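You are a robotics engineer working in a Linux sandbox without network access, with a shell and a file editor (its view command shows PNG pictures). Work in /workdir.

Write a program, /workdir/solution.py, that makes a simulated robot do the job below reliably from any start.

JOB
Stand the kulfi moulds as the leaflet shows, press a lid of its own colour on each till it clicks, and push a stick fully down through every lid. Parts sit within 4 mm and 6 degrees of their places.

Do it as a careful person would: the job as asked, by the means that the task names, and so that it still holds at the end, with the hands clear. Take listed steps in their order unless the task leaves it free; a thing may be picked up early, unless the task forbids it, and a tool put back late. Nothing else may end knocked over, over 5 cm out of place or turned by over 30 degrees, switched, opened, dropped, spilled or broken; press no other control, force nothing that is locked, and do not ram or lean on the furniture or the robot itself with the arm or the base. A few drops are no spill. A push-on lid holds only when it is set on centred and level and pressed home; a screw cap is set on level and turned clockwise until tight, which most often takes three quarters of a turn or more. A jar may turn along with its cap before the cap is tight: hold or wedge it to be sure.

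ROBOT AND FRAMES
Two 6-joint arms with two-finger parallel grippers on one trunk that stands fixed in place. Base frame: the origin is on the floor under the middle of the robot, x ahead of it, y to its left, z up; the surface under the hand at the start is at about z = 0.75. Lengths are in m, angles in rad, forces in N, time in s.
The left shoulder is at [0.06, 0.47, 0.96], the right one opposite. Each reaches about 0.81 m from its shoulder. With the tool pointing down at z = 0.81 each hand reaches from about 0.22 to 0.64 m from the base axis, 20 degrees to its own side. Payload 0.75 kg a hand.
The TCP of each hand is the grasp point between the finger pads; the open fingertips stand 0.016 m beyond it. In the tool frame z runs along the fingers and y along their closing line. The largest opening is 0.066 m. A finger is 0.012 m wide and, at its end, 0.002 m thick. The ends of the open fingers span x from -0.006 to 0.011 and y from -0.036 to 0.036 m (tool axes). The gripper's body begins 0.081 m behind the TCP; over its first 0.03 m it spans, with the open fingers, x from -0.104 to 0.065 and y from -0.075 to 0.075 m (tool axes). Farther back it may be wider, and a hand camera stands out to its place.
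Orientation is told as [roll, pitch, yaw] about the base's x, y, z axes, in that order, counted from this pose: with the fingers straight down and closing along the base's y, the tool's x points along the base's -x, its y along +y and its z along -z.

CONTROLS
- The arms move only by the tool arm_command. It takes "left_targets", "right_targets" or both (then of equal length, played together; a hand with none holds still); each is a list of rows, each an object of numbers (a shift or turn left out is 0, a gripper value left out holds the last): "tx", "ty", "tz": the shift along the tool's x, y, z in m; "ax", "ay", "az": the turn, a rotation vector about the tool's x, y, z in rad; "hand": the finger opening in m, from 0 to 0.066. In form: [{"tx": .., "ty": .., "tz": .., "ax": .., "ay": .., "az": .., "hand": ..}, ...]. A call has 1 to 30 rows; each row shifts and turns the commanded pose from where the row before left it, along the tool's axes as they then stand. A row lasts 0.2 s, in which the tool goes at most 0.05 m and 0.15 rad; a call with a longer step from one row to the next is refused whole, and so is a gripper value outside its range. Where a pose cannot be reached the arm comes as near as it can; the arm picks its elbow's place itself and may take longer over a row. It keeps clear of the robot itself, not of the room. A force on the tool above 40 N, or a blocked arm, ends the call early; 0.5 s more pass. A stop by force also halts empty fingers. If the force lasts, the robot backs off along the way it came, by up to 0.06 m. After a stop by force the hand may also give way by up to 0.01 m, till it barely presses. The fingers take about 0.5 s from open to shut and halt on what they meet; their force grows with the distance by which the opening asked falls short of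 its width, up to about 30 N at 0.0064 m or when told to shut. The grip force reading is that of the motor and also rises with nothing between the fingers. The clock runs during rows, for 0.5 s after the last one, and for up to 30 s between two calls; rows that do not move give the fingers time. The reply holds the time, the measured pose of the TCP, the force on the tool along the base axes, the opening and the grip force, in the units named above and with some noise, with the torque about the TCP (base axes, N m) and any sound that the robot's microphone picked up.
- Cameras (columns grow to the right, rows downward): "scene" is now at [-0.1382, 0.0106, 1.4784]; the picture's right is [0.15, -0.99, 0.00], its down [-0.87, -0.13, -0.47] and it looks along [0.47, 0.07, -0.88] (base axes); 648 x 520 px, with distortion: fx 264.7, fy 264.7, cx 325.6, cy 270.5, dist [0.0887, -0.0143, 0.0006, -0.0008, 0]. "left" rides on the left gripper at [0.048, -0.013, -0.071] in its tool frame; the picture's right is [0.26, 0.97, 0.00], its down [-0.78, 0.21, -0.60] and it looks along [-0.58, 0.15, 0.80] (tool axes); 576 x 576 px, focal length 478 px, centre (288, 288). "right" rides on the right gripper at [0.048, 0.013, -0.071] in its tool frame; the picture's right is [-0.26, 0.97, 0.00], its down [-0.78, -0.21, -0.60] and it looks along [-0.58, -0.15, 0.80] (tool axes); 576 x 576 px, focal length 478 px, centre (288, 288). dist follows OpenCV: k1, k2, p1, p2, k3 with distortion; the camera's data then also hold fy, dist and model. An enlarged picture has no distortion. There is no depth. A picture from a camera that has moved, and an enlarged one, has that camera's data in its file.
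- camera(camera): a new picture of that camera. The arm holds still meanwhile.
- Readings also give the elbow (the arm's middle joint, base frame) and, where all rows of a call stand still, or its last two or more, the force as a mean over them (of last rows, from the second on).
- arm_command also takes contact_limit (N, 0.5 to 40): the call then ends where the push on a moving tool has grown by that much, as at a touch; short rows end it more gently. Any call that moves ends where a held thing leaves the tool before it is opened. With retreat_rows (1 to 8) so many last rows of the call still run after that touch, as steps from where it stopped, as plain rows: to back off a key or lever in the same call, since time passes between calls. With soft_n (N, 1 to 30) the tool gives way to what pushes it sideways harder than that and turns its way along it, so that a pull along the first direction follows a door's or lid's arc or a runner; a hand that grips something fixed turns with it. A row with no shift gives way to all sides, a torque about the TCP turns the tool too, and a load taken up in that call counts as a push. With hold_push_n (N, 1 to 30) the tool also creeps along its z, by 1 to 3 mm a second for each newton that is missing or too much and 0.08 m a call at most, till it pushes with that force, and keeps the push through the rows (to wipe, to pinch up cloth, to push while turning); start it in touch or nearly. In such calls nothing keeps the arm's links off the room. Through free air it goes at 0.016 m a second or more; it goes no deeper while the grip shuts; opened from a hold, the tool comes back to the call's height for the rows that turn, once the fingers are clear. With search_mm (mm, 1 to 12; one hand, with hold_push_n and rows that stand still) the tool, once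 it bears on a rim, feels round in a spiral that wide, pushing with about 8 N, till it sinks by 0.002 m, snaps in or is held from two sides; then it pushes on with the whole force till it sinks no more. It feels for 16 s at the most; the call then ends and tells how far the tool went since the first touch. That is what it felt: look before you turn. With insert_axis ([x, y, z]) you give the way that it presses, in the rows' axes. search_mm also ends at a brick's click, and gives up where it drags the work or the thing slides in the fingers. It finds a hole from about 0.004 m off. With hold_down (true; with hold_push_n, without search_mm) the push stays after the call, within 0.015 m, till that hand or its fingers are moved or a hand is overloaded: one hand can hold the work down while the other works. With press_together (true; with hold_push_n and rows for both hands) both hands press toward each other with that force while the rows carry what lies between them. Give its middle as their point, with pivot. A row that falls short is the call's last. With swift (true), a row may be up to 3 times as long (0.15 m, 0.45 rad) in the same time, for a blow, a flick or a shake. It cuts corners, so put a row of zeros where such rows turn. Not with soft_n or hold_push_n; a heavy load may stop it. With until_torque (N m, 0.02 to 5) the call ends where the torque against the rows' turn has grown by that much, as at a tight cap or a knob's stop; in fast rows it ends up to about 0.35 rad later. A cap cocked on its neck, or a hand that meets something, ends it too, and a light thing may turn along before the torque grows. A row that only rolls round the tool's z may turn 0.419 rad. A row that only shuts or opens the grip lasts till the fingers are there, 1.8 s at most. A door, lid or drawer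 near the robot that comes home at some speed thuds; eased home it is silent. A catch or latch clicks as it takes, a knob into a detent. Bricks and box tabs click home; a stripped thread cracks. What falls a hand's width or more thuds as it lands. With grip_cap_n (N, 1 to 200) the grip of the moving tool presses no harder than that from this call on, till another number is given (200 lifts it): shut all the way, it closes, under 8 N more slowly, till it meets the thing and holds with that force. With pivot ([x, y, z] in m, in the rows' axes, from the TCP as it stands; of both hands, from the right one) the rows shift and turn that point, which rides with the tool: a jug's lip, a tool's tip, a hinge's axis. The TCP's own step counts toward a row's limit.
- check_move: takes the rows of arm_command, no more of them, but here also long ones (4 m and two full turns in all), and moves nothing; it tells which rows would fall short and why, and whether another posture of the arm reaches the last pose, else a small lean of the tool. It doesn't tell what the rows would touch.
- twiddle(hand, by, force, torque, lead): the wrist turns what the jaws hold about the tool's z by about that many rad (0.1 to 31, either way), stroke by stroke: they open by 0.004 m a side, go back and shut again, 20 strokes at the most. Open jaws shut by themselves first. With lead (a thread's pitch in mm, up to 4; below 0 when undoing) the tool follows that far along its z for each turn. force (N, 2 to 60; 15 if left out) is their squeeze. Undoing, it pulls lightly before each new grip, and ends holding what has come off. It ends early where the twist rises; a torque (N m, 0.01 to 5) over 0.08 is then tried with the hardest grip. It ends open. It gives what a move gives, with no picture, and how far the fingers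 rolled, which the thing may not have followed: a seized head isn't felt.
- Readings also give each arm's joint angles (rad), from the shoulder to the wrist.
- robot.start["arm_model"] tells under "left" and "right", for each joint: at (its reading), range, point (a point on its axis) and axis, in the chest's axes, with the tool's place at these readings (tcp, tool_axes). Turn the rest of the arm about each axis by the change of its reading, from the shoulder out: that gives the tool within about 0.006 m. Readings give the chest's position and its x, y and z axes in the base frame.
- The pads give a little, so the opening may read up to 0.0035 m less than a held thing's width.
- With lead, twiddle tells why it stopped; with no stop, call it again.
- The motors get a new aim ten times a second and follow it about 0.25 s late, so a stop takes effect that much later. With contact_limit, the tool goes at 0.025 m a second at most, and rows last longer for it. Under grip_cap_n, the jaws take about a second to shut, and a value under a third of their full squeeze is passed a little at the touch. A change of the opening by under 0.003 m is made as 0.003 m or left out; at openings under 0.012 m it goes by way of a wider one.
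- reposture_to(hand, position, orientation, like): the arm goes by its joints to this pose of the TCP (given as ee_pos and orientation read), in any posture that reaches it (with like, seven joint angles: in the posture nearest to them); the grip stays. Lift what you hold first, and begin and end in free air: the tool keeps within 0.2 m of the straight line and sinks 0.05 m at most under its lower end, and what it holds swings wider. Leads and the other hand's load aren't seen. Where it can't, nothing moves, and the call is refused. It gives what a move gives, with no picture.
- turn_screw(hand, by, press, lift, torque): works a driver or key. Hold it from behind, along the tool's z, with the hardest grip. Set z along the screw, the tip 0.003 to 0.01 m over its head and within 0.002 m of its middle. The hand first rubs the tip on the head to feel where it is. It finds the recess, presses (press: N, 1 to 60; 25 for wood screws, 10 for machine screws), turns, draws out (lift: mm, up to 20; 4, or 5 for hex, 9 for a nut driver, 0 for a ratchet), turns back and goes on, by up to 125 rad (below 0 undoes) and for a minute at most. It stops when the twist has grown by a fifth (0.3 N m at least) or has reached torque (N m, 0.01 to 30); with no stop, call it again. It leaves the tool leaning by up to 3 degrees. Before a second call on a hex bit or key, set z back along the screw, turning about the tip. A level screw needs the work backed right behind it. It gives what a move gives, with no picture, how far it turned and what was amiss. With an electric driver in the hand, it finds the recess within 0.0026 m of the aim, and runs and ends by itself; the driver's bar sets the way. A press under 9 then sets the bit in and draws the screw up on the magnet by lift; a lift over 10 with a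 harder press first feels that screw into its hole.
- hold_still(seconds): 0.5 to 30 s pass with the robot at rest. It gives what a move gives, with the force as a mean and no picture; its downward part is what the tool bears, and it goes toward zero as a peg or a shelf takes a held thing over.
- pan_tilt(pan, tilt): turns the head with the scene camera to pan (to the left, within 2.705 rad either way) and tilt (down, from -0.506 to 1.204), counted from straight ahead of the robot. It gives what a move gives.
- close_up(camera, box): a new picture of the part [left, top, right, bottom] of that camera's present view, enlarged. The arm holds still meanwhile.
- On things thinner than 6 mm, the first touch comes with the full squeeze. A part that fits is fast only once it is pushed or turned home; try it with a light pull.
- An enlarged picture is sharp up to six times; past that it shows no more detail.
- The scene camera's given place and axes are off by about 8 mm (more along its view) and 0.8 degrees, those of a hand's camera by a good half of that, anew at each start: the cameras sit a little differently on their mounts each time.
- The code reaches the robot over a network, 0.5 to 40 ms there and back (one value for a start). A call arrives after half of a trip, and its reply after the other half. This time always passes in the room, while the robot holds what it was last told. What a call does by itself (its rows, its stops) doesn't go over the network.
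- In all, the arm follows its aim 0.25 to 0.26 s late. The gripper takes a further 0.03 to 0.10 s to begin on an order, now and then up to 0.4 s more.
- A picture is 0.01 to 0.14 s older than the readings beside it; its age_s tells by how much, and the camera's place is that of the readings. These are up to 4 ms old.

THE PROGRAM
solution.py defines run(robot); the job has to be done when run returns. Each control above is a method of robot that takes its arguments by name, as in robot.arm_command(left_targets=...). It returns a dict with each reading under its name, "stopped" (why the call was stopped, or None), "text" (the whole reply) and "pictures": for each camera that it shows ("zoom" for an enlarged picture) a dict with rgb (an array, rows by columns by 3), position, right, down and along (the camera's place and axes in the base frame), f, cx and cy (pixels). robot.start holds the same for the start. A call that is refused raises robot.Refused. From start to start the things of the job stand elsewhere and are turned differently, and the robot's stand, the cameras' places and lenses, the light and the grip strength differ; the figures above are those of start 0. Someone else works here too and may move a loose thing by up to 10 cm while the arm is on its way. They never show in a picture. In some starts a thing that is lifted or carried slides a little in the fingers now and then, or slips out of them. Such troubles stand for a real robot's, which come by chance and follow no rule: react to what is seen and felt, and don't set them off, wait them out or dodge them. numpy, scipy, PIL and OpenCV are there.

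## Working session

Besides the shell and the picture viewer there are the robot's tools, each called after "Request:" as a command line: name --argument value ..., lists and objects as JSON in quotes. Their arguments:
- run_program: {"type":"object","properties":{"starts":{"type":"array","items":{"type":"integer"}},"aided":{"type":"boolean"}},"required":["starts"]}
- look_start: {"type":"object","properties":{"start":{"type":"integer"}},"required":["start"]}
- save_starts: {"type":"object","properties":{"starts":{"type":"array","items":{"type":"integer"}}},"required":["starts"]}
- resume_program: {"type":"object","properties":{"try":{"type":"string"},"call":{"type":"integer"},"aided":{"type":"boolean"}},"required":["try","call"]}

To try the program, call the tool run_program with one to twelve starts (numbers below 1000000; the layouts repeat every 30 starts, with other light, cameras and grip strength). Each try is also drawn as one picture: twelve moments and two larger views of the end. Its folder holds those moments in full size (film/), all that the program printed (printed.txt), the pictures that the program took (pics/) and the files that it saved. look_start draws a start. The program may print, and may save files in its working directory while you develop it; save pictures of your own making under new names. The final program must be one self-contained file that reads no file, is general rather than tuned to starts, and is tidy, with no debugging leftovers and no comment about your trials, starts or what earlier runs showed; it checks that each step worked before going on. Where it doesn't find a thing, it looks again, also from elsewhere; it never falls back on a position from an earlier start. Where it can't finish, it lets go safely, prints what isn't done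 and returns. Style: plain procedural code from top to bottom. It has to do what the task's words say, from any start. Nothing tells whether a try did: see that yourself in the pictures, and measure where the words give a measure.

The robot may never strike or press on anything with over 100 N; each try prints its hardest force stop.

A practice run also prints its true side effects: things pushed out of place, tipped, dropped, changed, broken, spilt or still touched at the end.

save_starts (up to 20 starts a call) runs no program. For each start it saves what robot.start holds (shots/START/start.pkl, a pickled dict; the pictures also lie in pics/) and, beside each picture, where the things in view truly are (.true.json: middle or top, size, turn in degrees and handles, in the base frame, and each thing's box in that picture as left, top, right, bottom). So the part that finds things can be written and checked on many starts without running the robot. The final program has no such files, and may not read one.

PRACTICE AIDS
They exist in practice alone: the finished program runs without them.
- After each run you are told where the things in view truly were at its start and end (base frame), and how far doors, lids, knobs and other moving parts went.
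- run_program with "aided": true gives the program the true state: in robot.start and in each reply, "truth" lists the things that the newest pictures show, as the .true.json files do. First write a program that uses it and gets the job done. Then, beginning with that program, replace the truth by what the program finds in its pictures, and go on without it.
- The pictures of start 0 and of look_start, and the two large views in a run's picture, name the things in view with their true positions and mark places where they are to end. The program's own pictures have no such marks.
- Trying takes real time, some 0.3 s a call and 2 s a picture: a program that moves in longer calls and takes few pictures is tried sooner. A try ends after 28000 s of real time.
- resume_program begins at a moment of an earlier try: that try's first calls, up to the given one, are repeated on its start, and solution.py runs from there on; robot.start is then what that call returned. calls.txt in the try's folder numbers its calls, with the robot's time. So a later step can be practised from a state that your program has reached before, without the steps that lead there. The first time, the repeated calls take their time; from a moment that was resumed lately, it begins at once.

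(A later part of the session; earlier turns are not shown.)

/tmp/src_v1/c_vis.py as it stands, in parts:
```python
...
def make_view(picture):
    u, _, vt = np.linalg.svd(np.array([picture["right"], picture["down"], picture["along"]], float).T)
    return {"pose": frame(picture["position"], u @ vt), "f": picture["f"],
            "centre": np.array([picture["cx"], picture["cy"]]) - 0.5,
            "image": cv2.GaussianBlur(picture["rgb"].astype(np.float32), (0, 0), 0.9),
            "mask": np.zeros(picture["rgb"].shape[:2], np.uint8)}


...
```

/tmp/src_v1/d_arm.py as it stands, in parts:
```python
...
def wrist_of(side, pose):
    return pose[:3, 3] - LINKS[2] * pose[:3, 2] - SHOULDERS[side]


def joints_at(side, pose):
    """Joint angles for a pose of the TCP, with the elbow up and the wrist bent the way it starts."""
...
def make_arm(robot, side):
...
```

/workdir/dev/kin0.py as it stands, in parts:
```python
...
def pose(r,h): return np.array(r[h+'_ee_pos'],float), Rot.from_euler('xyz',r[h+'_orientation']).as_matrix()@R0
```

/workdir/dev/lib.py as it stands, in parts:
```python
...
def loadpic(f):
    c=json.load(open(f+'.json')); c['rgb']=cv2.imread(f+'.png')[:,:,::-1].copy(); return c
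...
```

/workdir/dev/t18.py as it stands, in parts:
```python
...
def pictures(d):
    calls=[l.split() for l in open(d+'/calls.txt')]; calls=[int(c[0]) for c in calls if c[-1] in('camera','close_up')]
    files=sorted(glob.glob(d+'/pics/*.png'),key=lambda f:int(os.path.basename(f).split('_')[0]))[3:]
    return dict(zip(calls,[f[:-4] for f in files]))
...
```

View /workdir/pics/m1.png

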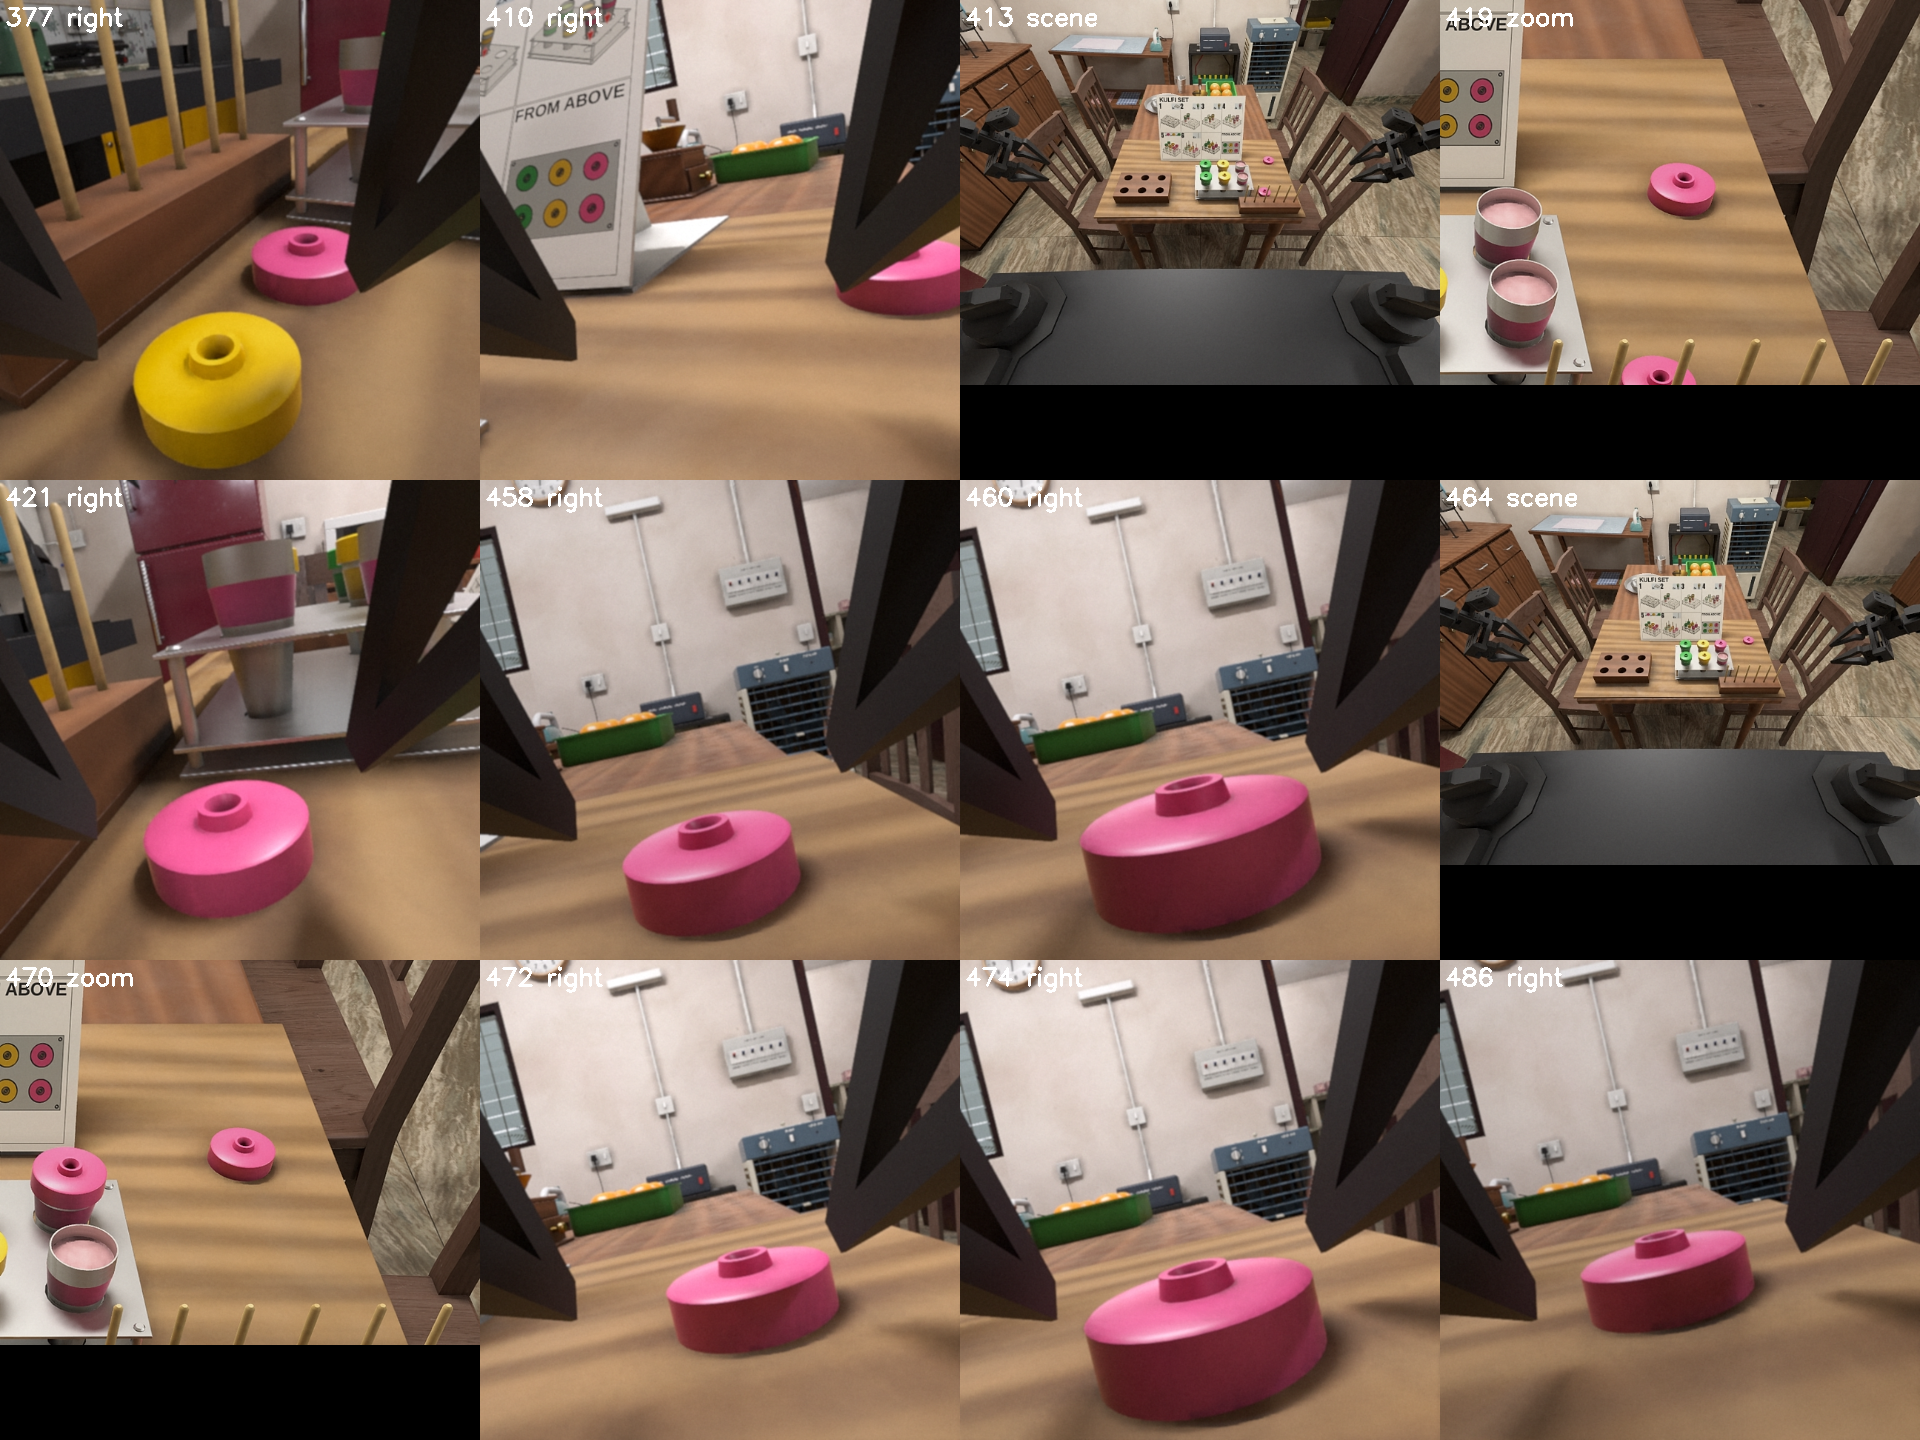

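```bash
cd /workdir && cat src/d_arm.py; cat src/f_look.py
```

```text
# ---------------------------------------------------------------- the arms

SHOULDERS = {"left": np.array([0.06, 0.47, 0.96]), "right": np.array([0.06, -0.47, 0.96])}
LINKS = (0.30587, 0.300, 0.19975)
JOINT_AXES = np.eye(3)[[2, 1, 1, 0, 1, 0]]
JOINT_ZEROS = np.array([0, -1.3752, -0.195, 0, 0, 0])
JOINT_SIGNS = {"left": np.array([-1, 1, 1, -1, 1, -1]), "right": np.ones(6)}
STIFFNESS = np.array([43, 265, 227, 10.4, 37, 10.4])
FRICTION = np.array([4.5, 10, 8, 1.5, 2.5, 5.5]) * 1e-3
JOINT_RANGES = np.array([[-2.0, -3.0, 0.27, -2.6, 0.2, -2.9], [2.0, 0.2, 2.75, 2.6, 2.15, 2.9]])
LEAST_BEND, EASY_BEND = 0.25, 0.5
DOWN = np.diag([-1.0, 1.0, -1.0])
OPEN = 0.066
PAD = np.array([0.003, 0.0, 0.008])
# What is estimated for each arm, with its spread: joint offsets, a shift of the whole arm,
# a twist that varies with the posture, and the twist of a held part in the fingers.
ERRORS = np.array([0.015, 0.01, 0.015, 0.035, 0.03, 0.035] + [0.013, 0.013, 0.008] + [0.0025] * 3 + [0.015] * 3
                  + [0.0015, 0.0005, 0.0015, 0.04, 0.04, 0.03])
POSTURE, GRIP = slice(9, 15), slice(15, 21)


def kinematics(side, q):
    """The TCP's pose at joint angles q, and the Jacobian."""
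    R, point, axes, points = np.eye(3), SHOULDERS[side], [], []
    for axis, angle, length in zip(JOINT_AXES, q, (0, LINKS[0], LINKS[1], 0, LINKS[2], 0)):
        axes.append(R @ axis)
        points.append(point)
        R = R @ turn(axis * angle)
        point = point + length * R[:, 0]
    return frame(point, R[:, ::-1] * [-1, 1, 1]), np.c_[np.cross(axes, point - np.array(points)), axes].T


def error_map(J):
    return np.c_[J, np.eye(6)[:, :3], np.eye(6), np.zeros((6, 6))]


def true_pose(arm, q=None):
    pose, J = kinematics(arm["side"], arm["q"] if q is None else q)
    return twist(error_map(J) @ arm["error"], pose[:3, 3]) @ pose


def grip_of(arm):
    """The pose of the held part in the tool frame."""
    return twist(arm["error"][GRIP], PAD) @ arm["grip"]


def pose_gap(target, pose):
    return twist_of(target @ np.linalg.inv(pose), pose[:3, 3])


def wrist_of(side, pose):
    return pose[:3, 3] - LINKS[2] * pose[:3, 2] - SHOULDERS[side]


def joints_at(side, pose):
    """Joint angles for a pose of the TCP, with the elbow up and the wrist bent the way it starts."""
    wrist, upper, fore = wrist_of(side, pose), LINKS[0], LINKS[1]
    bend = np.arccos(np.clip((wrist @ wrist - upper ** 2 - fore ** 2) / (2 * upper * fore), -1, np.cos(LEAST_BEND)))
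    swing = np.arctan2(wrist[1], wrist[0])
    lift = -np.arctan2(wrist[2], np.hypot(*wrist[:2])) - np.arctan2(fore * np.sin(bend), upper + fore * np.cos(bend))
    rest = (turn(UP * swing) @ turn([0, lift + bend, 0])).T @ (pose[:3, 2::-1] * [1, 1, -1])
    return np.array([swing, lift, bend, np.arctan2(rest[1, 0], -rest[2, 0]), np.arccos(np.clip(rest[0, 0], -1, 1)),
                     np.arctan2(rest[0, 1], rest[0, 2])])


def solve(arm, target, rounds=4):
    """Joint angles that bring the TCP truly to target, or as near as the elbow allows."""
    q = joints_at(arm["side"], target)
    for _ in range(rounds):
        q = joints_at(arm["side"], kinematics(arm["side"], q)[0] @ np.linalg.inv(true_pose(arm, q)) @ target)
    return q


def workable(q, margin=0.0):
    """Whether the joints are in their ranges, with elbow and wrist not so straight that they can't be steered."""
    return bool(((q > JOINT_RANGES[0] + margin) & (q < JOINT_RANGES[1] - margin)).all())


def read_pose(reply, side):
    return frame(reply[side + "_ee_pos"], Rotation.from_euler("xyz", reply[side + "_orientation"]).as_matrix() @ DOWN)


def take_pose(arm, pose):
    """Bring the arm's joint angles in line with a pose reading."""
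    near, J = kinematics(arm["side"], arm["q"])
    A = J * np.array([5, 5, 5, 1, 1, 1])[:, None]
    arm["q"] = arm["q"] + np.linalg.solve(A.T @ A + 0.02 * np.eye(6), A.T @ (pose_gap(pose, near) * [5, 5, 5, 1, 1, 1]))


def take_reading(arm, reply):
    side = arm["side"]
    arm["q"] = np.delete(reply[side + "_joint angles"], 2) * JOINT_SIGNS[side] + JOINT_ZEROS
    take_pose(arm, read_pose(reply, side))
    arm["opening"] = reply[side + "_gripper_width"]
    arm["clicks"] += any(word in text for text in reply.get("text", "").splitlines() if text.startswith("heard")
                         for word in ("snap", "click"))


def make_arm(robot, side):
    mount = np.linalg.inv(read_pose(robot.start, side)) @ make_view(robot.start["pictures"][side])["pose"]
    arm = {"side": side, "aim": read_pose(robot.start, side), "stated mount": mount, "mount": mount,
           "lens": lens_of(robot.start["pictures"][side]), "holds": None, "parked": False, "clicks": 0,
           "error": np.zeros(21), "error spread": spread(*ERRORS), "lean": np.zeros(6),
           "lag": np.c_[np.zeros(6), FRICTION], "lag spread": np.array([spread(0.005, f / 4) for f in FRICTION])}
    take_reading(arm, robot.start)
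    arm["seen at"] = arm["aim"]
    return arm


def learn_lag(arm, miss, distance):
    """Each joint rests at a bias plus or minus a friction band behind its aim; refine both from the miss."""
    for j in range(6):
        h = np.array([1, arm["lean"][j]])
        P = arm["lag spread"][j] + spread(FRICTION[j] * 0.08 + 0.01 * distance, FRICTION[j] * 0.02)
        gain = P @ h / (h @ P @ h + (0.001 + FRICTION[j] * 0.15) ** 2)
        arm["lag"][j] += gain * miss[j]
        arm["lag spread"][j] = P - np.outer(gain, h @ P)
    arm["lag"][:, 1] = np.clip(arm["lag"][:, 1], FRICTION / 3, FRICTION * 1.8)


def drive(robot, arm, path, free=True, push=None):
    """Send the joints along path; push gives a downward force for each step. Returns whether nothing stopped it."""
    rows, before, start, arm["parked"] = [], arm["q"], arm["q"], False
    for k, q in enumerate(path):
        load = kinematics(arm["side"], q)[1][2] * -push[k] / STIFFNESS if push is not None else 0
        arm["lean"] = np.clip(arm["lean"] + (q - before + load) / 0.001, -1, 1)
        aim = kinematics(arm["side"], q + arm["lag"][:, 0] + arm["lag"][:, 1] * arm["lean"] + load)[0]
        step = twist_of(np.linalg.inv(arm["aim"]) @ aim, np.zeros(3))
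        parts = int(max(np.linalg.norm(step[:3]) / 0.048, np.linalg.norm(step[3:]) / 0.145)) + 1
        for n in range(parts):
            shift = turn(-step[3:] * n / parts) @ step[:3] / parts
            rows.append(dict(zip(("tx", "ty", "tz", "ax", "ay", "az"), np.r_[shift, step[3:] / parts].tolist())))
        arm["aim"], before = aim, q
    for first in range(0, len(rows), 30):
        if not command(robot, arm, rows[first:first + 30]):
            return False
    if free:
        learn_lag(arm, np.clip(path[-1] - arm["q"], -0.015, 0.015), np.abs(arm["q"] - start).max())
    return True


def command(robot, arm, rows):
    """Run the rows. Returns whether they ran in full; if not, the arm's aim starts anew from where it is."""
    reply = robot.arm_command(**{arm["side"] + "_targets": rows})
    take_reading(arm, reply)
    if reply["stopped"] or arm["side"] + " hand out of reach" in reply["text"]:
        arm["aim"], arm["lean"] = read_pose(reply, arm["side"]), np.zeros(6)
        arm["lag spread"][:, 0, 0] += 0.005 ** 2
        return False
    return True


def set_fingers(robot, arm, opening):
    command(robot, arm, [{"hand": float(opening)}, {}])


def between(arm, start, end, share):
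    """A pose on the way from start to end that swings about the shoulder and never turns the hand right round."""
    shoulder, ends = SHOULDERS[arm["side"]], []
    for pose in (start, end):
        x, y, z = pose[:3, 3] - shoulder
        bearing = np.arctan2(y, x)
        closing = turn(-UP * bearing) @ pose[:3, 1]
        yaw = bearing + np.arctan2(-closing[0], closing[1])
        ends.append(np.r_[np.hypot(x, y), z, bearing, yaw, cv2.Rodrigues(turn(-UP * yaw) @ pose[:3, :3] @ DOWN)[0][:, 0]])
    radius, z, bearing, yaw, *lean = ends[0] + share * (ends[1] - ends[0])
    return frame(shoulder + turn(UP * bearing) @ [radius, 0, z], turn(UP * yaw) @ turn(lean) @ DOWN)


def leg(arm, first, last, pace):
    """Joint angles from first to last, easing in and out, with steps of about pace."""
    start, end = true_pose(arm, first), true_pose(arm, last)
    length = max(np.linalg.norm(end[:3, 3] - start[:3, 3]), 0.3 * np.abs(last - first)[3:].max())
    count = int(np.ceil(length / pace + 1.2 * min(length / pace, 2)))
    shares = (1 - np.cos(np.pi * np.arange(1, count) / max(count, 1))) / 2
    return [solve(arm, between(arm, start, end, share)) for share in shares] + [last]


def move(robot, arm, target, pace=0.012, free=True):
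    return drive(robot, arm, leg(arm, arm["q"], solve(arm, target), pace), free)


def miss_at(arm, target, point):
    return apply(true_pose(arm), point) - apply(target, point)


def settle(robot, arm, target, tolerance, point=(0, 0, 0)):
    """Move till the point (tool frame) is within tolerance of where it lies at target; height counts half."""
    for _ in range(7):
        if np.linalg.norm(miss_at(arm, target, point) * [1, 1, 0.5]) < tolerance \
                and np.linalg.norm(pose_gap(target, true_pose(arm))[3:5]) < DEG:
            return True
        if not move(robot, arm, target):
            return False
    return np.linalg.norm(miss_at(arm, target, point)) < 3 * tolerance


# ---------------------------------------------------------------- looking

# How far a part may be from where it is thought to be: on its support, as the hand sees it, and in the fingers.
FLAT = spread(0.002, 0.002, 0.0002, 0.002, 0.002, 0.001)
STANDING = spread(0.002, 0.002, 0.001, 0.005, 0.005, 0.001)
LEANING = spread(0.003, 0.003, 0.003, 0.05, 0.05, 0.001)
TUMBLED = spread(0.005, 0.005, 0.003, 0.07, 0.07, 0.07)
SLID = spread(0.006, 0.006, 0.0002, 0.0005, 0.0005, 0.04)
SLIPPED = spread(0.002, 0.0002, 0.002, 0.01, 0.05, 0.01)
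FINGER_EDGES = np.array([[8.7, 0.2, 16], [-1.4, 0, 15.2], [11.7, 8.4, 0], [-11.4, 2.7, -14]]) * MM


def cover_hand(view, arm, body):
    """Mask the pixels of the fingers, and of the hand's body and the forearm if asked."""
    mask, pose = view["mask"], true_pose(arm)
    groups = [finger_points(arm["opening"], side) for side in (1, -1)]
    if body:
        points, ball = hand_points(arm, arm["opening"]), 0.055 * np.r_[np.eye(3), -np.eye(3)]
        elbow = SHOULDERS[arm["side"]] + turn(UP * arm["q"][0]) @ turn([0, arm["q"][1], 0]) @ [LINKS[0], 0, 0]
        groups += [points[(points[:, 2] < -0.05) & (points[:, 2] > -0.1) & (points[:, 0] > -0.05)],
                   np.r_[points[(points[:, 2] < -0.06) & (np.abs(points[:, 1]) < 0.03)], ball - UP * LINKS[2]],
                   np.r_[ball - UP * LINKS[2], ball + apply(np.linalg.inv(pose), elbow)]]
    for points in groups:
        hull = cv2.convexHull(np.clip(project(view, apply(pose, points)), -9000, 9000).astype(np.int32))
        cv2.fillConvexPoly(mask, hull, 1)
        cv2.polylines(mask, [hull], True, 1, 12)


def hand_picture(robot, arm, box=None):
    reply = robot.close_up(camera=arm["side"], box=box) if box else robot.camera(camera=arm["side"])
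    view = make_view(reply["pictures"]["zoom" if box else arm["side"]])
    take_pose(arm, view["pose"] @ np.linalg.inv(arm["stated mount"]))
    return view


def calibrate_mount(robot, arm):
    """Find where the hand's camera truly sits from the outline of the open fingertips."""
    view = hand_picture(robot, arm)
    view["pose"] = arm["stated mount"]
    tips = [(FINGER_EDGES + [0, arm["opening"] / 2, 0]) * [1, side, 1] for side in (1, -1)]
    edges = np.concatenate([line(tip[a], tip[b], 0.0013)[1:] for tip in tips for a, b in ((0, 1), (0, 2), (1, 3))])
    motion, _, share = fit(view, lambda T: shifted(edges, T), view["pose"][:3, 3], spread(*[0.0045] * 3, *[0.007] * 3))
    note('mount', arm['side'], twist_of(motion, view["pose"][:3, 3]) * 1000, share)
    if share > 0.7:
        arm["mount"] = np.linalg.inv(motion) @ arm["stated mount"]
    return share > 0.7


def renew(arm, block, kept):
    """Keep only a share of what is known about one block of the arm's errors."""
    keep = np.ones(len(ERRORS))
    keep[block] = kept
    arm["error"] = arm["error"] * keep
    arm["error spread"] = arm["error spread"] * np.outer(keep, keep) + np.diag((1 - keep ** 2) * ERRORS ** 2)


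def absorb(arm, H, measured, covariance):
    prior = H @ arm["error spread"] @ H.T
    gain = arm["error spread"] @ H.T @ np.linalg.inv(prior)
    arm["error"] = arm["error"] + gain @ measured
    arm["error spread"] = arm["error spread"] - gain @ (prior - covariance) @ gain.T


def without(parts, group):
    return [part for part in parts if not any(part is other for other in group)]


def standing(world):
    return [part for part in world["parts"] if not part.get("held")]


def with_contents(world, holder):
    return [holder] + [part for part in standing(world) if part.get("in") is holder]


def stack_at(world, point):
    """The mould that stands on the same vertical as point, with its lid and stick."""
    return [part for part in standing(world)
            if part["kind"] in ROUND and np.linalg.norm(part["pose"][:2, 3] - point[:2]) < 0.012]


def shift_group(group, motion):
    for part in group:
        part["pose"] = motion @ part["pose"]


def in_hand(arm):
    """The held part, as a list, with its pose brought up to date."""
    if not arm["holds"]:
        return []
    arm["holds"]["pose"] = true_pose(arm) @ grip_of(arm)
    return [arm["holds"]]


def hand_view(robot, arm, box=None):
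    view = hand_picture(robot, arm, box)
    view["pose"] = true_pose(arm) @ arm["mount"]
    cover_hand(view, arm, False)
    return view


def look(view, world, arm, reach=0.3):
    """Correct the arm's estimate, and the view's pose, by the parts in a hand view. False if they don't fit."""
    read, J = kinematics(arm["side"], arm["q"])
    renew(arm, POSTURE, np.exp(-(np.linalg.norm(pose_gap(read, arm["seen at"]) * [1, 1, 1, 0.2, 0.2, 0.2]) + MM) / 0.15))
    arm["seen at"] = read
    view["pose"] = true_pose(arm) @ arm["mount"]
    H, pivot = error_map(J), read[:3, 3]
    near = [part for part in standing(world) if part["kind"] != "leaflet"
            and np.linalg.norm(part["pose"][:2, 3] - pivot[:2]) < reach]
    outline = outline_of(view, near, in_hand(arm))
    count = len(outline(np.eye(4)))
    if count < 30:
        note('look: few points')
        return True
    for doubt in (0, 0, 4) if count > 120 else (0, 0):
        prior = arm["error spread"].copy()
        prior[POSTURE, POSTURE] += doubt * spread(*ERRORS[POSTURE])
        motion, covariance, share = fit(view, outline, pivot, H @ prior @ H.T)
        note('look', arm['side'][0], len(outline(motion)), share, twist_of(motion, pivot) * 1000, np.sqrt(np.diag(covariance))[:3] * 1000)
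        if share > 0.55:
            break
    show('look', view, outline(motion))
    if share > 0.45:
        arm["error spread"] = prior
        absorb(arm, H, twist_of(np.linalg.inv(motion), pivot), covariance)
        view["pose"] = true_pose(arm) @ arm["mount"]
    return share > 0.45


def refit(view, world, group, prior, others=()):
    """Correct the poses of a group of parts, as one, by a view. Returns whether they were seen there."""
    outline = outline_of(view, group, without(standing(world), group) + list(others))
    pivot = apply(group[0]["pose"], UP * part_height(group[0]))
    motion, _, share = fit(view, outline, pivot, prior)
    note('refit', group[0]['kind'], len(outline(motion)), share, twist_of(motion, pivot) * 1000)
    show('refit', view, outline(motion))
    seen = share > (0.36 if group[0]["kind"] == "stick" else 0.5)
    if seen:
        shift_group(group, motion)
    return seen


def refit_rack(view, world, others=()):
    """Correct the rack by a head view, and then each mould in it, as they have some play. False if it isn't there."""
    group = with_contents(world, world["rack"])
    seen = refit(view, world, group, SLID, others)
    for part in group if seen else []:
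        if part["kind"] == "mould":
            refit(view, world, stack_at(world, part["pose"][:3, 3]), FLAT, others)
    return seen


def see_held(view, world, arm, from_hand):
    """Correct the pose of the held part by a hand view or a head view. Returns whether it was seen."""
    pose = true_pose(arm)
    H = error_map(kinematics(arm["side"], arm["q"])[1]) * (not from_hand)
    H[:3, 15:18] = H[3:, 18:] = pose[:3, :3]
    outline = outline_of(view, in_hand(arm), standing(world))
    pivot, best = apply(pose, PAD), (0, None, None, None)
    for doubt in (0, 1, 9) if from_hand else (0, 1, 4) if arm["holds"]["kind"] == "stick" else (0,):
        prior = arm["error spread"].copy()
        prior[GRIP, GRIP] += doubt * SLIPPED
        motion, covariance, share = fit(view, outline, pivot, H @ prior @ H.T)
        note('held', from_hand, len(outline(motion)), share, twist_of(motion, pivot) * 1000, np.sqrt(np.diag(covariance))[:3] * 1000)
        if share > best[0] + 0.08 * bool(doubt):
            best = (share, prior, motion, covariance)
        if share > 0.8:
            break
    share, prior, motion, covariance = best
    if share > 0.5:
        show('held', view, outline(motion))
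        arm["error spread"] = prior
        absorb(arm, H, twist_of(motion, pivot), covariance)
    return share > 0.5


def head_view(robot, world, point, radius):
    """An enlarged picture from the head's camera of what lies within radius of point."""
    box = box_around(world["lens"], world["head fix"] @ world["head"], point, radius)
    view = make_view(robot.close_up(camera="scene", box=box)["pictures"]["zoom"])
    view["pose"] = world["head fix"] @ view["pose"]
    return view


def side_views(robot, world, arm, point):
    """Enlarged pictures of point from the parked arm, if that can make out the things there."""
    views = []
    for other in without(world["arms"], [arm]):
        if other["parked"] and not other["holds"]:
            view = hand_view(robot, other, box_around(other["lens"], true_pose(other) @ other["mount"], point, 0.13))
            if look(view, world, other, 1.0):
                cover_hand(view, arm, True)
                views.append(view)
    return views
```

```bash
cd /workdir && cat src/f_survey.py; cat dev/t6.py; cat build.sh final.sh; cat dev/resume.py
```

```text
# ---------------------------------------------------------------- finding things with the head's camera

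TABLE = (np.array([0.55, 0.0, BOARD]), np.array([0.3, 0.6]))    # middle and half size of the region to search
HEAD = spread(0.008, 0.006, 0.008, 0.012, 0.012, 0.012)
TURNS = np.arange(-42, 43, 6) * DEG


def facing(view, pose, rings):
    """For each ring (z, r) of a round part at pose, points on the side that the view shows."""
    eye = apply(np.linalg.inv(pose), view["pose"][:3, 3])
    return [apply(pose, arc(UP * z, radius, np.arctan2(eye[1], eye[0]), 1.1)[:, :3]) for z, radius in rings]


def band_scores(view, pose, offsets):
    """For a mould at pose plus each offset, how clearly its band is more colourful than the steel above and below."""
    collar, band, body = (np.ptp(sample(view["image"], project(view, ring[2:-2:2] + offsets[:, None])), axis=2).mean(1)
                          for ring in facing(view, pose, [(0.092, 0.023), (0.073, 0.0215), (0.05, 0.018)]))
    return np.clip((band - np.maximum(collar, body)) / 200, 0, 0.4)


def scan(view, group, region, yaws):
    """Likely places on the board for a group of parts, as motions with the best first."""
    middle, half = region
    origin = frame(group[0]["pose"][:3, 3] * [-1, -1, 0])
    steps = np.arange(-0.075, 0.075, 0.005) + 0.0025
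    offsets = np.array([[x, y, 0] for x in steps for y in steps])
    outline, found = outline_of(view, group), []
    for x in np.arange(0.075 - half[0], half[0], 0.15) + middle[0]:
        for y in np.arange(0.075 - half[1], half[1], 0.15) + middle[1]:
            for yaw in yaws:
                motion = frame((x, y, 0), turn(UP * yaw)) @ origin
                edges = outline(motion)
                if len(edges) >= 30:
                    edges = edges[::max(1, len(edges) // 90)]
                    scores = match_scores(view, edges, edges[:, :3] + offsets[:, None], 3)
                    if group[0]["kind"] == "mould":
                        scores += band_scores(view, motion @ group[0]["pose"], offsets)
                    grid = scores.reshape(len(steps), -1)
                    peaks = np.flatnonzero((grid == cv2.dilate(grid, np.ones((7, 7)))) & (grid > 0.1))
                    found += [(scores[k], frame(offsets[k]) @ motion) for k in peaks]
    motions, spots = [], np.zeros((0, 3))
    for _, motion in sorted(found, key=lambda item: -item[0]):
        spot = apply(motion, group[0]["pose"][:3, 3])
        if (np.linalg.norm(spots - spot, axis=1) > 0.02).all():
            motions, spots = motions + [motion], np.r_[spots, [spot]]
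    note('scan', group[0]['kind'], np.array(sorted((f[0] for f in found), reverse=True)[:8]) * 100)
    return motions


def close_view(robot, world, part):
    """A sharp head picture that shows the part; one that was taken in this survey serves again."""
    size = max(BOXES.get(part["kind"], [0.07]))
    middle = apply(part["pose"], UP * part_height(part) / 2)
    for view in world["views"]:
        if in_picture(view, project(view, middle), view["f"] * size / np.linalg.norm(middle - view["pose"][:3, 3])):
            return view
    world["views"].append(head_view(robot, world, middle, max(0.2, 1.4 * size)))
    return world["views"][-1]


def confirm(robot, world, group, prior, least):
    """Fit a group of parts to a close view, and correct their poses if they are seen there."""
    view, pivot = close_view(robot, world, group[0]), group[0]["pose"][:3, 3]
    outline = outline_of(view, group, without(standing(world), group))
    motion, _, share = fit(view, outline, pivot, prior)
    shown = len(outline(motion)) / max(1, len(outline_of(view, group)(motion)))
    note('confirm', group[0]['kind'], pivot * 1000, share, shown, twist_of(motion, pivot) * 1000)
    show('confirm', view, outline(motion))
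    if share < least or shown < 0.3:
        return False
    shift_group(group, motion)
    return True


def level_head(robot, world, rack):
    """Find the rack and take it as the datum that corrects the head camera's stated pose."""
    overview = head_view(robot, world, TABLE[0], 0.62)
    for motion in scan(overview, [rack], TABLE, TURNS)[:4]:
        trial = dict(rack, pose=motion @ rack["pose"])
        pivot, lever = trial["pose"][:3, 3], np.eye(6)
        lever[:3, 3:] = np.cross(np.eye(3), pivot - overview["pose"][:3, 3]).T
        prior, before = lever @ HEAD @ lever.T + SLID, trial["pose"]
        if confirm(robot, world, [trial], prior, 0.55):
            seen = twist_of(trial["pose"] @ np.linalg.inv(before), pivot)
            world["head fix"] = np.linalg.inv(twist(lever @ HEAD @ lever.T @ np.linalg.solve(prior, seen), pivot))
            rack["pose"] = world["head fix"] @ trial["pose"]
            return True
    return False


def colour_of(robot, world, part):
    view = close_view(robot, world, part)
    points = np.concatenate(facing(view, part["pose"], ROUND[part["kind"]]["paint"]))
    for other in without(standing(world), [part]):
        points = points[~hidden(points, view["pose"][:3, 3], other)]
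    return colour_at(view, points)


def find_holder(robot, world, overview, kind):
    """Look for the rack, a block or the leaflet where it was last seen, and then all over the table."""
    known, least = [part for part in world["parts"] if part["kind"] == kind], 0.48 if kind == "rack" else 0.6
    if known:
        group = with_contents(world, known[0])
        if confirm(robot, world, group, SLID, least):
            return True
        world["parts"] = without(world["parts"], group)
    else:
        group = [{"kind": kind, "pose": frame(TABLE[0])}]
        inmate, sockets = SOCKETS.get(kind, (None, []))
        group += [{"kind": inmate, "pose": frame(TABLE[0] + socket), "in": group[0]} for socket in sockets]
    heading, found = np.arctan2(*group[0]["pose"][1::-1, 0]), False
    for motion in scan(overview, group, (TABLE[0] + [0.15 * (kind == "leaflet"), 0, 0], TABLE[1]), TURNS - heading)[:5]:
        trial = [dict(part, pose=motion @ part["pose"]) for part in group]
        found = confirm(robot, world, trial, SLID, least)
        if found:
            shift_group(group, trial[0]["pose"] @ np.linalg.inv(group[0]["pose"]))
            break
    if found or known:
        world["parts"] += group
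    return found


def missing(world, kind):
    return len(HOLES) - sum(part["kind"] == kind for part in world["parts"])


def seats(world, kind):
    """Where a part of this kind may sit in or on another: the holder and the pose."""
    for part in standing(world):
        if SOCKETS.get(part["kind"], [None])[0] == kind:
            yield from ((part, part["pose"] @ frame(socket)) for socket in SOCKETS[part["kind"]][1])
    yield from ((None, world["rack"]["pose"] @ frame(hole + UP * HOME[kind])) for hole in HOLES)


def part_at(world, kind, pose):
    return next((part for part in standing(world) if part["kind"] == kind
                 and np.linalg.norm(part["pose"][:3, 3] - pose[:3, 3]) < 0.015), None)


def add_if_seen(robot, world, part, prior):
    seen = confirm(robot, world, [part], prior, 0.7 if part["kind"] != "stick" else 0.42 if part["in"] else 0.6)
    if seen and part["kind"] != "stick":
        seen = part["colour"] = colour_of(robot, world, part)
    if seen:
        world["parts"].append(part)
    return bool(seen)


def find_on(robot, world, overview, kind, rest, region):
    """Add the parts of this kind that are not known yet and rest in that way anywhere in the region."""
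    model, tries = {"kind": kind, "pose": frame(region[0]) @ rest}, 0
    for motion in scan(overview, [model], region, [0] if upright(rest) else np.arange(0, 360, 10) * DEG):
        part = {"kind": kind, "pose": motion @ model["pose"]}
        middle = apply(part["pose"], UP * part_height(part) / 2)[None]
        if not 0.6 * min(ROUND[kind]["radius"], part_height(part) / 2) < clearance(middle, obstacles(world)) < 0.2 \
                or any(hidden(middle + UP * 0.01, overview["pose"][:3, 3], other)[0]
                       for other in standing(world) if other["kind"] != "stick"):
            continue
        tries += not add_if_seen(robot, world, part, SLID if upright(rest) else TUMBLED)
        if tries == 5 or not missing(world, kind):
            break


def find_loose(robot, world, overview, kind):
    """Add the parts of this kind that are not known yet: on the board, in a seat, on a box, or fallen over."""
    if missing(world, kind) and kind != "stick":
        find_on(robot, world, overview, kind, np.eye(4), TABLE)
    for prior in (FLAT,) if kind == "stick" else (FLAT, LEANING):
        for holder, pose in list(seats(world, kind)):
            if missing(world, kind) and not part_at(world, kind, pose):
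                add_if_seen(robot, world, {"kind": kind, "pose": pose, "in": holder}, prior)
    tops = [(apply(box["pose"], UP * part_height(box)), (0.15, 0.15)) for box in standing(world)
            if box["kind"] in ("mould block", "rack")]
    rests = {"mould": [(LYING, region) for region in [TABLE] + tops] + [(np.eye(4), region) for region in tops],
             "lid": [(np.eye(4), region) for region in tops], "stick": []}
    for rest, region in rests[kind]:
        if missing(world, kind):
            find_on(robot, world, overview, kind, rest, region)


def find_from_the_sides(robot, world):
    """Look for missing moulds and lids with the cameras of the parked hands."""
    for arm in world["arms"]:
        if (missing(world, "mould") or missing(world, "lid")) and arm["parked"] and not arm["holds"]:
            view = hand_view(robot, arm)
            if look(view, world, arm, 1.0):
                world["views"] = [view]
                for kind in ("mould", "lid"):
                    find_loose(robot, world, view, kind)


def read_leaflet(robot, world):
    """The colours that the leaflet's view from above gives the holes, or None."""
    leaflet = next(part for part in world["parts"] if part["kind"] == "leaflet")
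    view = head_view(robot, world, apply(leaflet["pose"] @ CARD, DISCS.mean(0)), 0.15)
    colours = [colour_at(view, apply(leaflet["pose"] @ CARD, arc(disc, 0.0065)[:, :3])) for disc in DISCS]
    return colours if all(colours) else None


def survey(robot, world, pan):
    """Find all things anew from the head. Returns whether the rack, the leaflet and every part were seen."""
    robot.pan_tilt(pan=pan, tilt=0.85)
    picture = robot.camera(camera="scene")["pictures"]["scene"]
    world["lens"], world["head"], world["views"] = lens_of(picture), make_view(picture)["pose"], []
    if not world["rack"]:
        rack = {"kind": "rack", "pose": frame(TABLE[0])}
        if not level_head(robot, world, rack):
            return False
        world["parts"], world["rack"], world["views"] = [rack], rack, []
    overview = head_view(robot, world, world["rack"]["pose"][:3, 3] + [0.03, 0, 0], 0.62)
    found = [find_holder(robot, world, overview, kind) for kind in BOXES]
    refit_rack(close_view(robot, world, world["rack"]), world)
    for part in standing(world):
        if part["kind"] in ROUND and part.get("in") is not world["rack"] and not confirm(robot, world, [part], FLAT, 0.5):
            world["parts"] = without(world["parts"], [part])
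    for kind in ROUND:
        find_loose(robot, world, overview, kind)
    for part in standing(world):
        if part["kind"] in ("mould", "lid") and not part.get("colour"):
            part["colour"] = colour_of(robot, world, part)
    if found[-1] and not world["colours"]:
        world["colours"] = read_leaflet(robot, world)
    find_from_the_sides(robot, world)
    return found[0] and bool(world["colours"]) and not any(missing(world, kind) for kind in ROUND)


def look_round(robot, world):
    """Survey the table with the hands out of the way; where something is missing, again with the head turned."""
    park(robot, world, world["arms"])
    for pan in (0.0, 0.25, -0.25):
        done, world["views"] = survey(robot, world, pan), []
        note('SURVEY', done, [missing(world, kind) for kind in ROUND])
        if done:
            break
from lib import *
import lib
class Rb: pass
rb=Rb(); rb.start=pickle.load(open(f'/workdir/shots/0/start.pkl','rb'))
arms=[make_arm(rb,h) for h in SHOULDERS]
log=[]
def fdrive(robot,arm,path,free=True,push=None):
    P=np.array(path); log.append((P[:,4].min(),np.abs(np.diff(np.r_[[arm['q']],P],axis=0)).max(),len(P),max(true_pose(arm,q)[2,3] for q in P))); arm['q']=P[-1]; return True
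lib.drive=fdrive; lib.set_fingers=lambda r,a,o: a.update(opening=o)
seen=set()
for s in [int(x) for x in sys.argv[1:]] or range(30):
  if OFF[s] in seen: continue
  seen.add(OFF[s]); W=true_world(s); world={'parts':W,'arms':arms,'rack':W[-1]}; rack=W[-1]; out=[]; t0=time.time(); used=[]; log.clear(); fails=0
  for a in arms: a['error spread']*=0.01
  for kind in ('mould','lid','stick'):
    for k in range(6):
      col=['green','yellow','pink'][k//2]; hole=apply(rack['pose'],HOLES[k])
      tgt,rise={'mould':(hole+UP*.003,.07),'lid':(hole+UP*.095,.025),'stick':(hole+UP*.075,.05)}[kind]
      cand=[p for p in W if p['kind']==kind and p.get('colour',col)==col and not any(p is u for u in used)]; txt=''
      for _ in range(2):
        b=choose(world,cand,frame(tgt),rise)
        if b['cost']>1e9: txt+='X'; break
        p,a=b['part'],b['arm']; txt+=f"{a['side'][0]}{np.degrees(np.arccos(-b['take'][2,2])):.0f}({b['cost']:.0f})"
        for o in arms: o['parked']=o is a
        park(None,world,arms); a['opening']=OPEN
        fails+=not travel(None,world,a,viewpoint(world,a,b['take'])); a['opening']=GRIPS[kind][1]; fails+=not travel(None,world,a,raised(b['take'],.006))
        a['grip']=np.linalg.inv(b['take'])@p['pose']; a['holds']=p; p['held']=True; move(None,a,raised(b['take'],GRIPS[kind][2]))
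        t=tgt if b['via'] is None else b['via'][:3,3]; r=rise if b['via'] is None else .01
        pose=delivery(world,a,frame(t),r); fails+=not travel(None,world,a,within_reach(a,holding_at(a,t+UP*(r+.02),pose[:3,:3]))); move(None,a,holding_at(a,t))
        a['holds']=None; p['held']=False; p['pose']=frame(t if kind!='stick' else hole+UP*.023); move(None,a,raised(true_pose(a),.025))
        if b['via'] is None: break
        p['relayed']=True; txt+='>%.0f,%.0f>'%tuple((b['via'][:2,3]-OFF[s])*100)
      out.append(txt); used.append(p)
    out.append('|')
  L=np.array(log); print(OFF[s],' '.join(out),'fails',fails,'minq4 %.2f maxstep %.2f rows %d zmax %.2f'%(L[:,0].min(),L[:,1].max(),L[:,2].sum(),L[:,3].max()),round(time.time()-t0),flush=True)
#!/bin/bash
# usage: build.sh [experiment file]
cat src/[a-y]_*.py dev/hooks.py "$@" > solution.py
python3 -m py_compile solution.py
#!/bin/bash
# builds the clean solution.py (no hooks)
python3 - <<'P'
import glob,re,ast
src=''.join(open(f).read() for f in sorted(glob.glob('/workdir/src/[a-y]_*.py')))
out=[l for l in src.split('\n') if not re.match(r"\s*(note|show|tell)\(|\s*robot = Spy\(robot\)",l)]
txt=re.sub(r'\n{4,}','\n\n\n','\n'.join(out))
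txt=re.sub(r'(?<=\S)\n\n(# -{20})',r'\n\n\n\1',txt)
ast.parse(txt); open('/workdir/solution.py','w').write(txt)
assert not re.search(r'\b(note|show|tell|Spy|checkpoint|truth)\(',txt)
print(len(txt.split('\n')),'lines, longest',max(map(len,txt.split('\n'))))
P
"""usage: resume.py runs/DIR CALL [extra.py] : build a solution.py that goes on from that checkpoint"""
import sys,base64,subprocess,zlib
blob=base64.b64encode(zlib.compress(open(f"{sys.argv[1]}/c{int(sys.argv[2]):04d}.pkl",'rb').read())).decode()
open('/tmp/res.py','w').write(f'''
import base64,zlib
def restore(robot):
    DBG['calls']={int(sys.argv[2])}; DBG['cap']=DBG['calls']+700
    world,places=pickle.loads(zlib.decompress(base64.b64decode("{blob}")))
    world["views"] = []
    return world,places
def _run(robot):
    robot=Spy(robot); world,places=restore(robot)
    work(robot,world,places)
'''+''.join(open(f).read() for f in sys.argv[3:]))
subprocess.run(['./build.sh','/tmp/res.py'])
```

```bash
cd /workdir/dev && cat > t21.py <<'E'
from lib import *
from t18 import pictures
class Rb: pass
d=sys.argv[1]; P=pictures(d)
rb=Rb(); rb.start=pickle.load(open(f'/workdir/shots/0/start.pkl','rb'))
arm=make_arm(rb,'right')
for k in sorted(P):
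    if k<400 or k>556: continue
    if P[k].endswith('right'):
        v=make_view(loadpic(P[k])); pose=v['pose']@np.linalg.inv(arm['stated mount']); q=joints_at('right',pose)
        print(k,pose[:3,3],'tilt %.0f'%np.degrees(np.arccos(-pose[2,2])),q, 'wrist %.3f'%np.linalg.norm(wrist_of('right',pose)))
    if P[k].endswith('scene'):
        c=loadpic(P[k]); im=c['rgb'].astype(int)
    if P[k].endswith('zoom') and P.get(k+1,'x').endswith('zoom')==False and k>412:
        c=loadpic(P[k]); im=c['rgb'].astype(int); m=((im[:,:,0]-im[:,:,1]>90)&(im[:,:,2]>im[:,:,1])).astype(np.uint8); m[:,:im.shape[1]//3]=0; m[im.shape[0]*3//4:]=0
        n,l,s,cen=cv2.connectedComponentsWithStats(m)
        if n>1:
            j=1+np.argmax(s[1:,4]); u=cen[j]; r=np.array(c['along'])+np.array(c['right'])*(u[0]-c['cx'])/c['f']+np.array(c['down'])*(u[1]-c['cy'])/c['f']
            print('  zoom',k,s[j,4],np.array(c['position'])+r*(0.769-c['position'][2])/r[2])
E
python3 t21.py ../runs/027_start158
```

```text
410 [ 0.6949 -0.2941  0.8018] tilt 38 [ 0.2148 -0.4638  0.941   0.4032  0.4844 -0.7065] wrist 0.540
  zoom 419 3583 [ 0.7989 -0.3513  0.769 ]
421 [ 0.5738 -0.3152  0.8026] tilt 33 [ 0.1022 -0.3726  0.7179  0.5362  1.477  -1.9925] wrist 0.567
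423 [ 0.5654 -0.2888  0.778 ] tilt 32 [ 0.1534 -0.3588  0.7737  0.5455  1.3845 -1.9942] wrist 0.561
431 [ 0.5628 -0.2896  0.7989] tilt 33 [ 0.1518 -0.403   0.7894  0.5452  1.4151 -1.9818] wrist 0.559
  zoom 433 2488 [ 0.7991 -0.3513  0.769 ]
434 [ 0.6476 -0.1758  0.9045] tilt 33 [ 0.4575 -0.588   0.7799  0.03    0.8071 -0.2177] wrist 0.560
  zoom 441 3873 [ 0.8014 -0.3414  0.769 ]
442 [ 0.649  -0.1758  0.8902] tilt 34 [ 0.4533 -0.5805  0.8224  0.0488  0.7378 -0.2348] wrist 0.555
448 [ 0.6486 -0.1742  0.893 ] tilt 34 [ 0.4563 -0.5854  0.8242  0.0466  0.735  -0.2343] wrist 0.555
458 [ 0.7596 -0.3435  0.8041] tilt 50 [ 0.1831 -0.3438  0.793  -0.0602  0.2515 -0.0264] wrist 0.559
460 [ 0.7912 -0.3385  0.7862] tilt 51 [ 0.1854 -0.1459  0.4576 -0.0753  0.3736 -0.0141] wrist 0.590
  zoom 470 3550 [ 0.7991 -0.3513  0.769 ]
472 [ 0.755  -0.3289  0.7924] tilt 49 [ 0.2021 -0.3252  0.7924 -0.0264  0.2429 -0.0403] wrist 0.559
474 [ 0.7912 -0.3376  0.7875] tilt 51 [ 0.1857 -0.1489  0.4612 -0.0679  0.3698  0.001 ] wrist 0.590
  zoom 484 3564 [ 0.799  -0.3513  0.769 ]
486 [ 0.7566 -0.3406  0.7846] tilt 48 [ 0.1891 -0.308   0.7767 -0.0767  0.2579 -0.0023] wrist 0.561
  zoom 496 3566 [ 0.799  -0.3513  0.769 ]
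498 [ 0.7568 -0.3324  0.7889] tilt 49 [ 0.1997 -0.3126  0.7778 -0.0674  0.248  -0.0079] wrist 0.561
  zoom 508 3574 [ 0.799  -0.3513  0.769 ]
510 [ 0.7563 -0.3393  0.7854] tilt 49 [ 0.1914 -0.3108  0.782  -0.085   0.2514 -0.0023] wrist 0.560
  zoom 520 3556 [ 0.7991 -0.3514  0.769 ]
522 [ 0.7579 -0.3299  0.7911] tilt 50 [ 0.2021 -0.3125  0.7734 -0.0593  0.2448 -0.0315] wrist 0.561
  zoom 532 3571 [ 0.799  -0.3513  0.769 ]
534 [ 0.7568 -0.3329  0.7904] tilt 49 [ 0.2005 -0.3172  0.7843 -0.0914  0.2422  0.0137] wrist 0.560
  zoom 544 3568 [ 0.799  -0.3512  0.769 ]
546 [ 0.7598 -0.3327  0.7922] tilt 49 [ 0.1987 -0.3083  0.7585 -0.0694  0.2597 -0.0038] wrist 0.563
  zoom 556 3570 [ 0.799  -0.3513  0.769 ]
```

```bash
cd /workdir && cat dev/hooks.py; ls dev
```

```text
import pickle, time
np.set_printoptions(precision=2,suppress=True,linewidth=200)
DBG={'n':0,'log':open('log.txt','w'),'calls':0,'cap':1200,'wall':5400,'t0':time.time()}
class Cap(BaseException): pass
def note(*a):
    DBG['log'].write(f"[{DBG['calls']}] "+' '.join(np.array2string(np.asarray(x),precision=1,floatmode='fixed').replace('  ',' ') if isinstance(x,np.ndarray) else f'{x:.4g}' if isinstance(x,float) else str(x) for x in a)+'\n'); DBG['log'].flush()
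def show(tag,v,e):
    im=np.clip(v['image'][:,:,::-1],0,255).astype(np.uint8).copy()
    if 'mask' in v:
        cs,_=cv2.findContours(v['mask'],cv2.RETR_LIST,cv2.CHAIN_APPROX_SIMPLE); cv2.drawContours(im,cs,-1,(255,0,255),1)
    if len(e):
        o,s,a=find_edges(v,e,2)
        for u,oo,ss in zip(project(v,e[:,:3]),o,s):
            cv2.circle(im,tuple(np.round(u*16).astype(int).tolist()),16,(255,60,0) if ss>0 and abs(oo)<1 else (0,0,255),-1,cv2.LINE_AA,4)
    if im.shape[0]==576: im=im[::-1,::-1]
    DBG['n']+=1; cv2.imwrite(f"d{DBG['calls']:04d}_{DBG['n']%100:02d}_{tag}.jpg",im)
class Spy:
    def __init__(s,r): s.r=r; s.start=r.start; s.Refused=r.Refused; s.truth=None
    def __getattr__(s,n):
        f=getattr(s.r,n)
        def g(*a,**k):
            DBG['calls']+=1; r=f(*a,**k)
            if r.get('truth'): s.truth=r['truth']
            extra=[l for l in r.get('text','').split('\n') if not l.startswith(('t:','left_','right_','chest','head','stops so far')) and 'joints allow' not in l and l.strip()]
            DBG['t']=r.get('t',0)
            if DBG['calls']>DBG['cap'] or time.time()-DBG['t0']>DBG['wall']: note('CAP'); raise Cap()
            if n=='arm_command' and (r['stopped'] or extra): note('  >>',r['stopped'],extra)
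            return r
        return g
def truth_of(robot,part):
    c=apply(part['pose'],UP*{'mould':.05,'lid':.01,'stick':.0675}[part['kind']])
    t=min((t for t in robot.truth or [] if part['kind'] in t['name']),key=lambda t:np.linalg.norm(t['centre']-c),default=None)
    return t,(None if t is None else (c-t['centre'])*1000)
def tell(robot,part,base=None):
    t,e=truth_of(robot,part)
    if t:
        b=truth_of(robot,base)[1] if base and base['kind'] in ROUND else None
        note('TRUTH',t['name'],'est-true',e,'base',b,'tilt',t['tilt'],'est tilt',float(np.degrees(np.arccos(min(1,part['pose'][2,2])))),t['foot_top_z'])
def _dump(name):
    f=globals()[name]
    def g(view,*a,**k):
        blob=pickle.dumps(({k:v for k,v in view.items() if k in('pose','f','centre','mask')},np.clip(view['image'],0,255).astype(np.uint8),[{k:v for k,v in x.items() if k not in('views','lens')} if isinstance(x,dict) else x for x in a]))
        r=f(view,*a,**k)
        if not r and DBG.setdefault('dumps',0)<25 and (name!='see_held' or a[-1]) and (name!='refit' or len(a[1])>1 or len(a)<4):
            DBG['dumps']+=1; open(f"f{DBG['calls']:04d}_{name}.pkl",'wb').write(blob)
        return r
    globals()[name]=g
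for _n in ('look','refit','see_held'): _dump(_n)
_settle=settle
def settle(robot,arm,target,tol,point=(0,0,0)):
    n=DBG['calls']; r=_settle(robot,arm,target,tol,point); note('settle',r,DBG['calls']-n,miss_at(arm,target,point)*1000); return r

def checkpoint(world,places):
    w={k:v for k,v in world.items() if k!='views'}
    pickle.dump((w,places),open(f"c{DBG['calls']:04d}.pkl",'wb')); return f"t={DBG.get('t')} wall={time.time()-DBG['t0']:.0f} cpu={time.process_time():.0f}"
_run=run
def run(robot):
    try: _run(robot)
    except Cap: print('capped')
an1.py
an2.py
an3.py
an4.py
base.py
ed.py
ends.py
fake.py
geo0.py
hooks.py
kin0.py
lib.py
mont.py
resume.py
seg.sh
sm.sh
t1.py
t10.py
t11.py
t12.py
t13.py
t14.py
t15.py
t16.py
t17.py
t18.py
t19.py
t2.py
t20.py
t21.py
t3.py
t4.py
t5.py
t5b.py
t6.py
t7.py
t8.py
t8b.py
t9.py
vis0.py
x1.py
x2.py
x3.py
x4.py
x5.py
x6.py
x7.py
```

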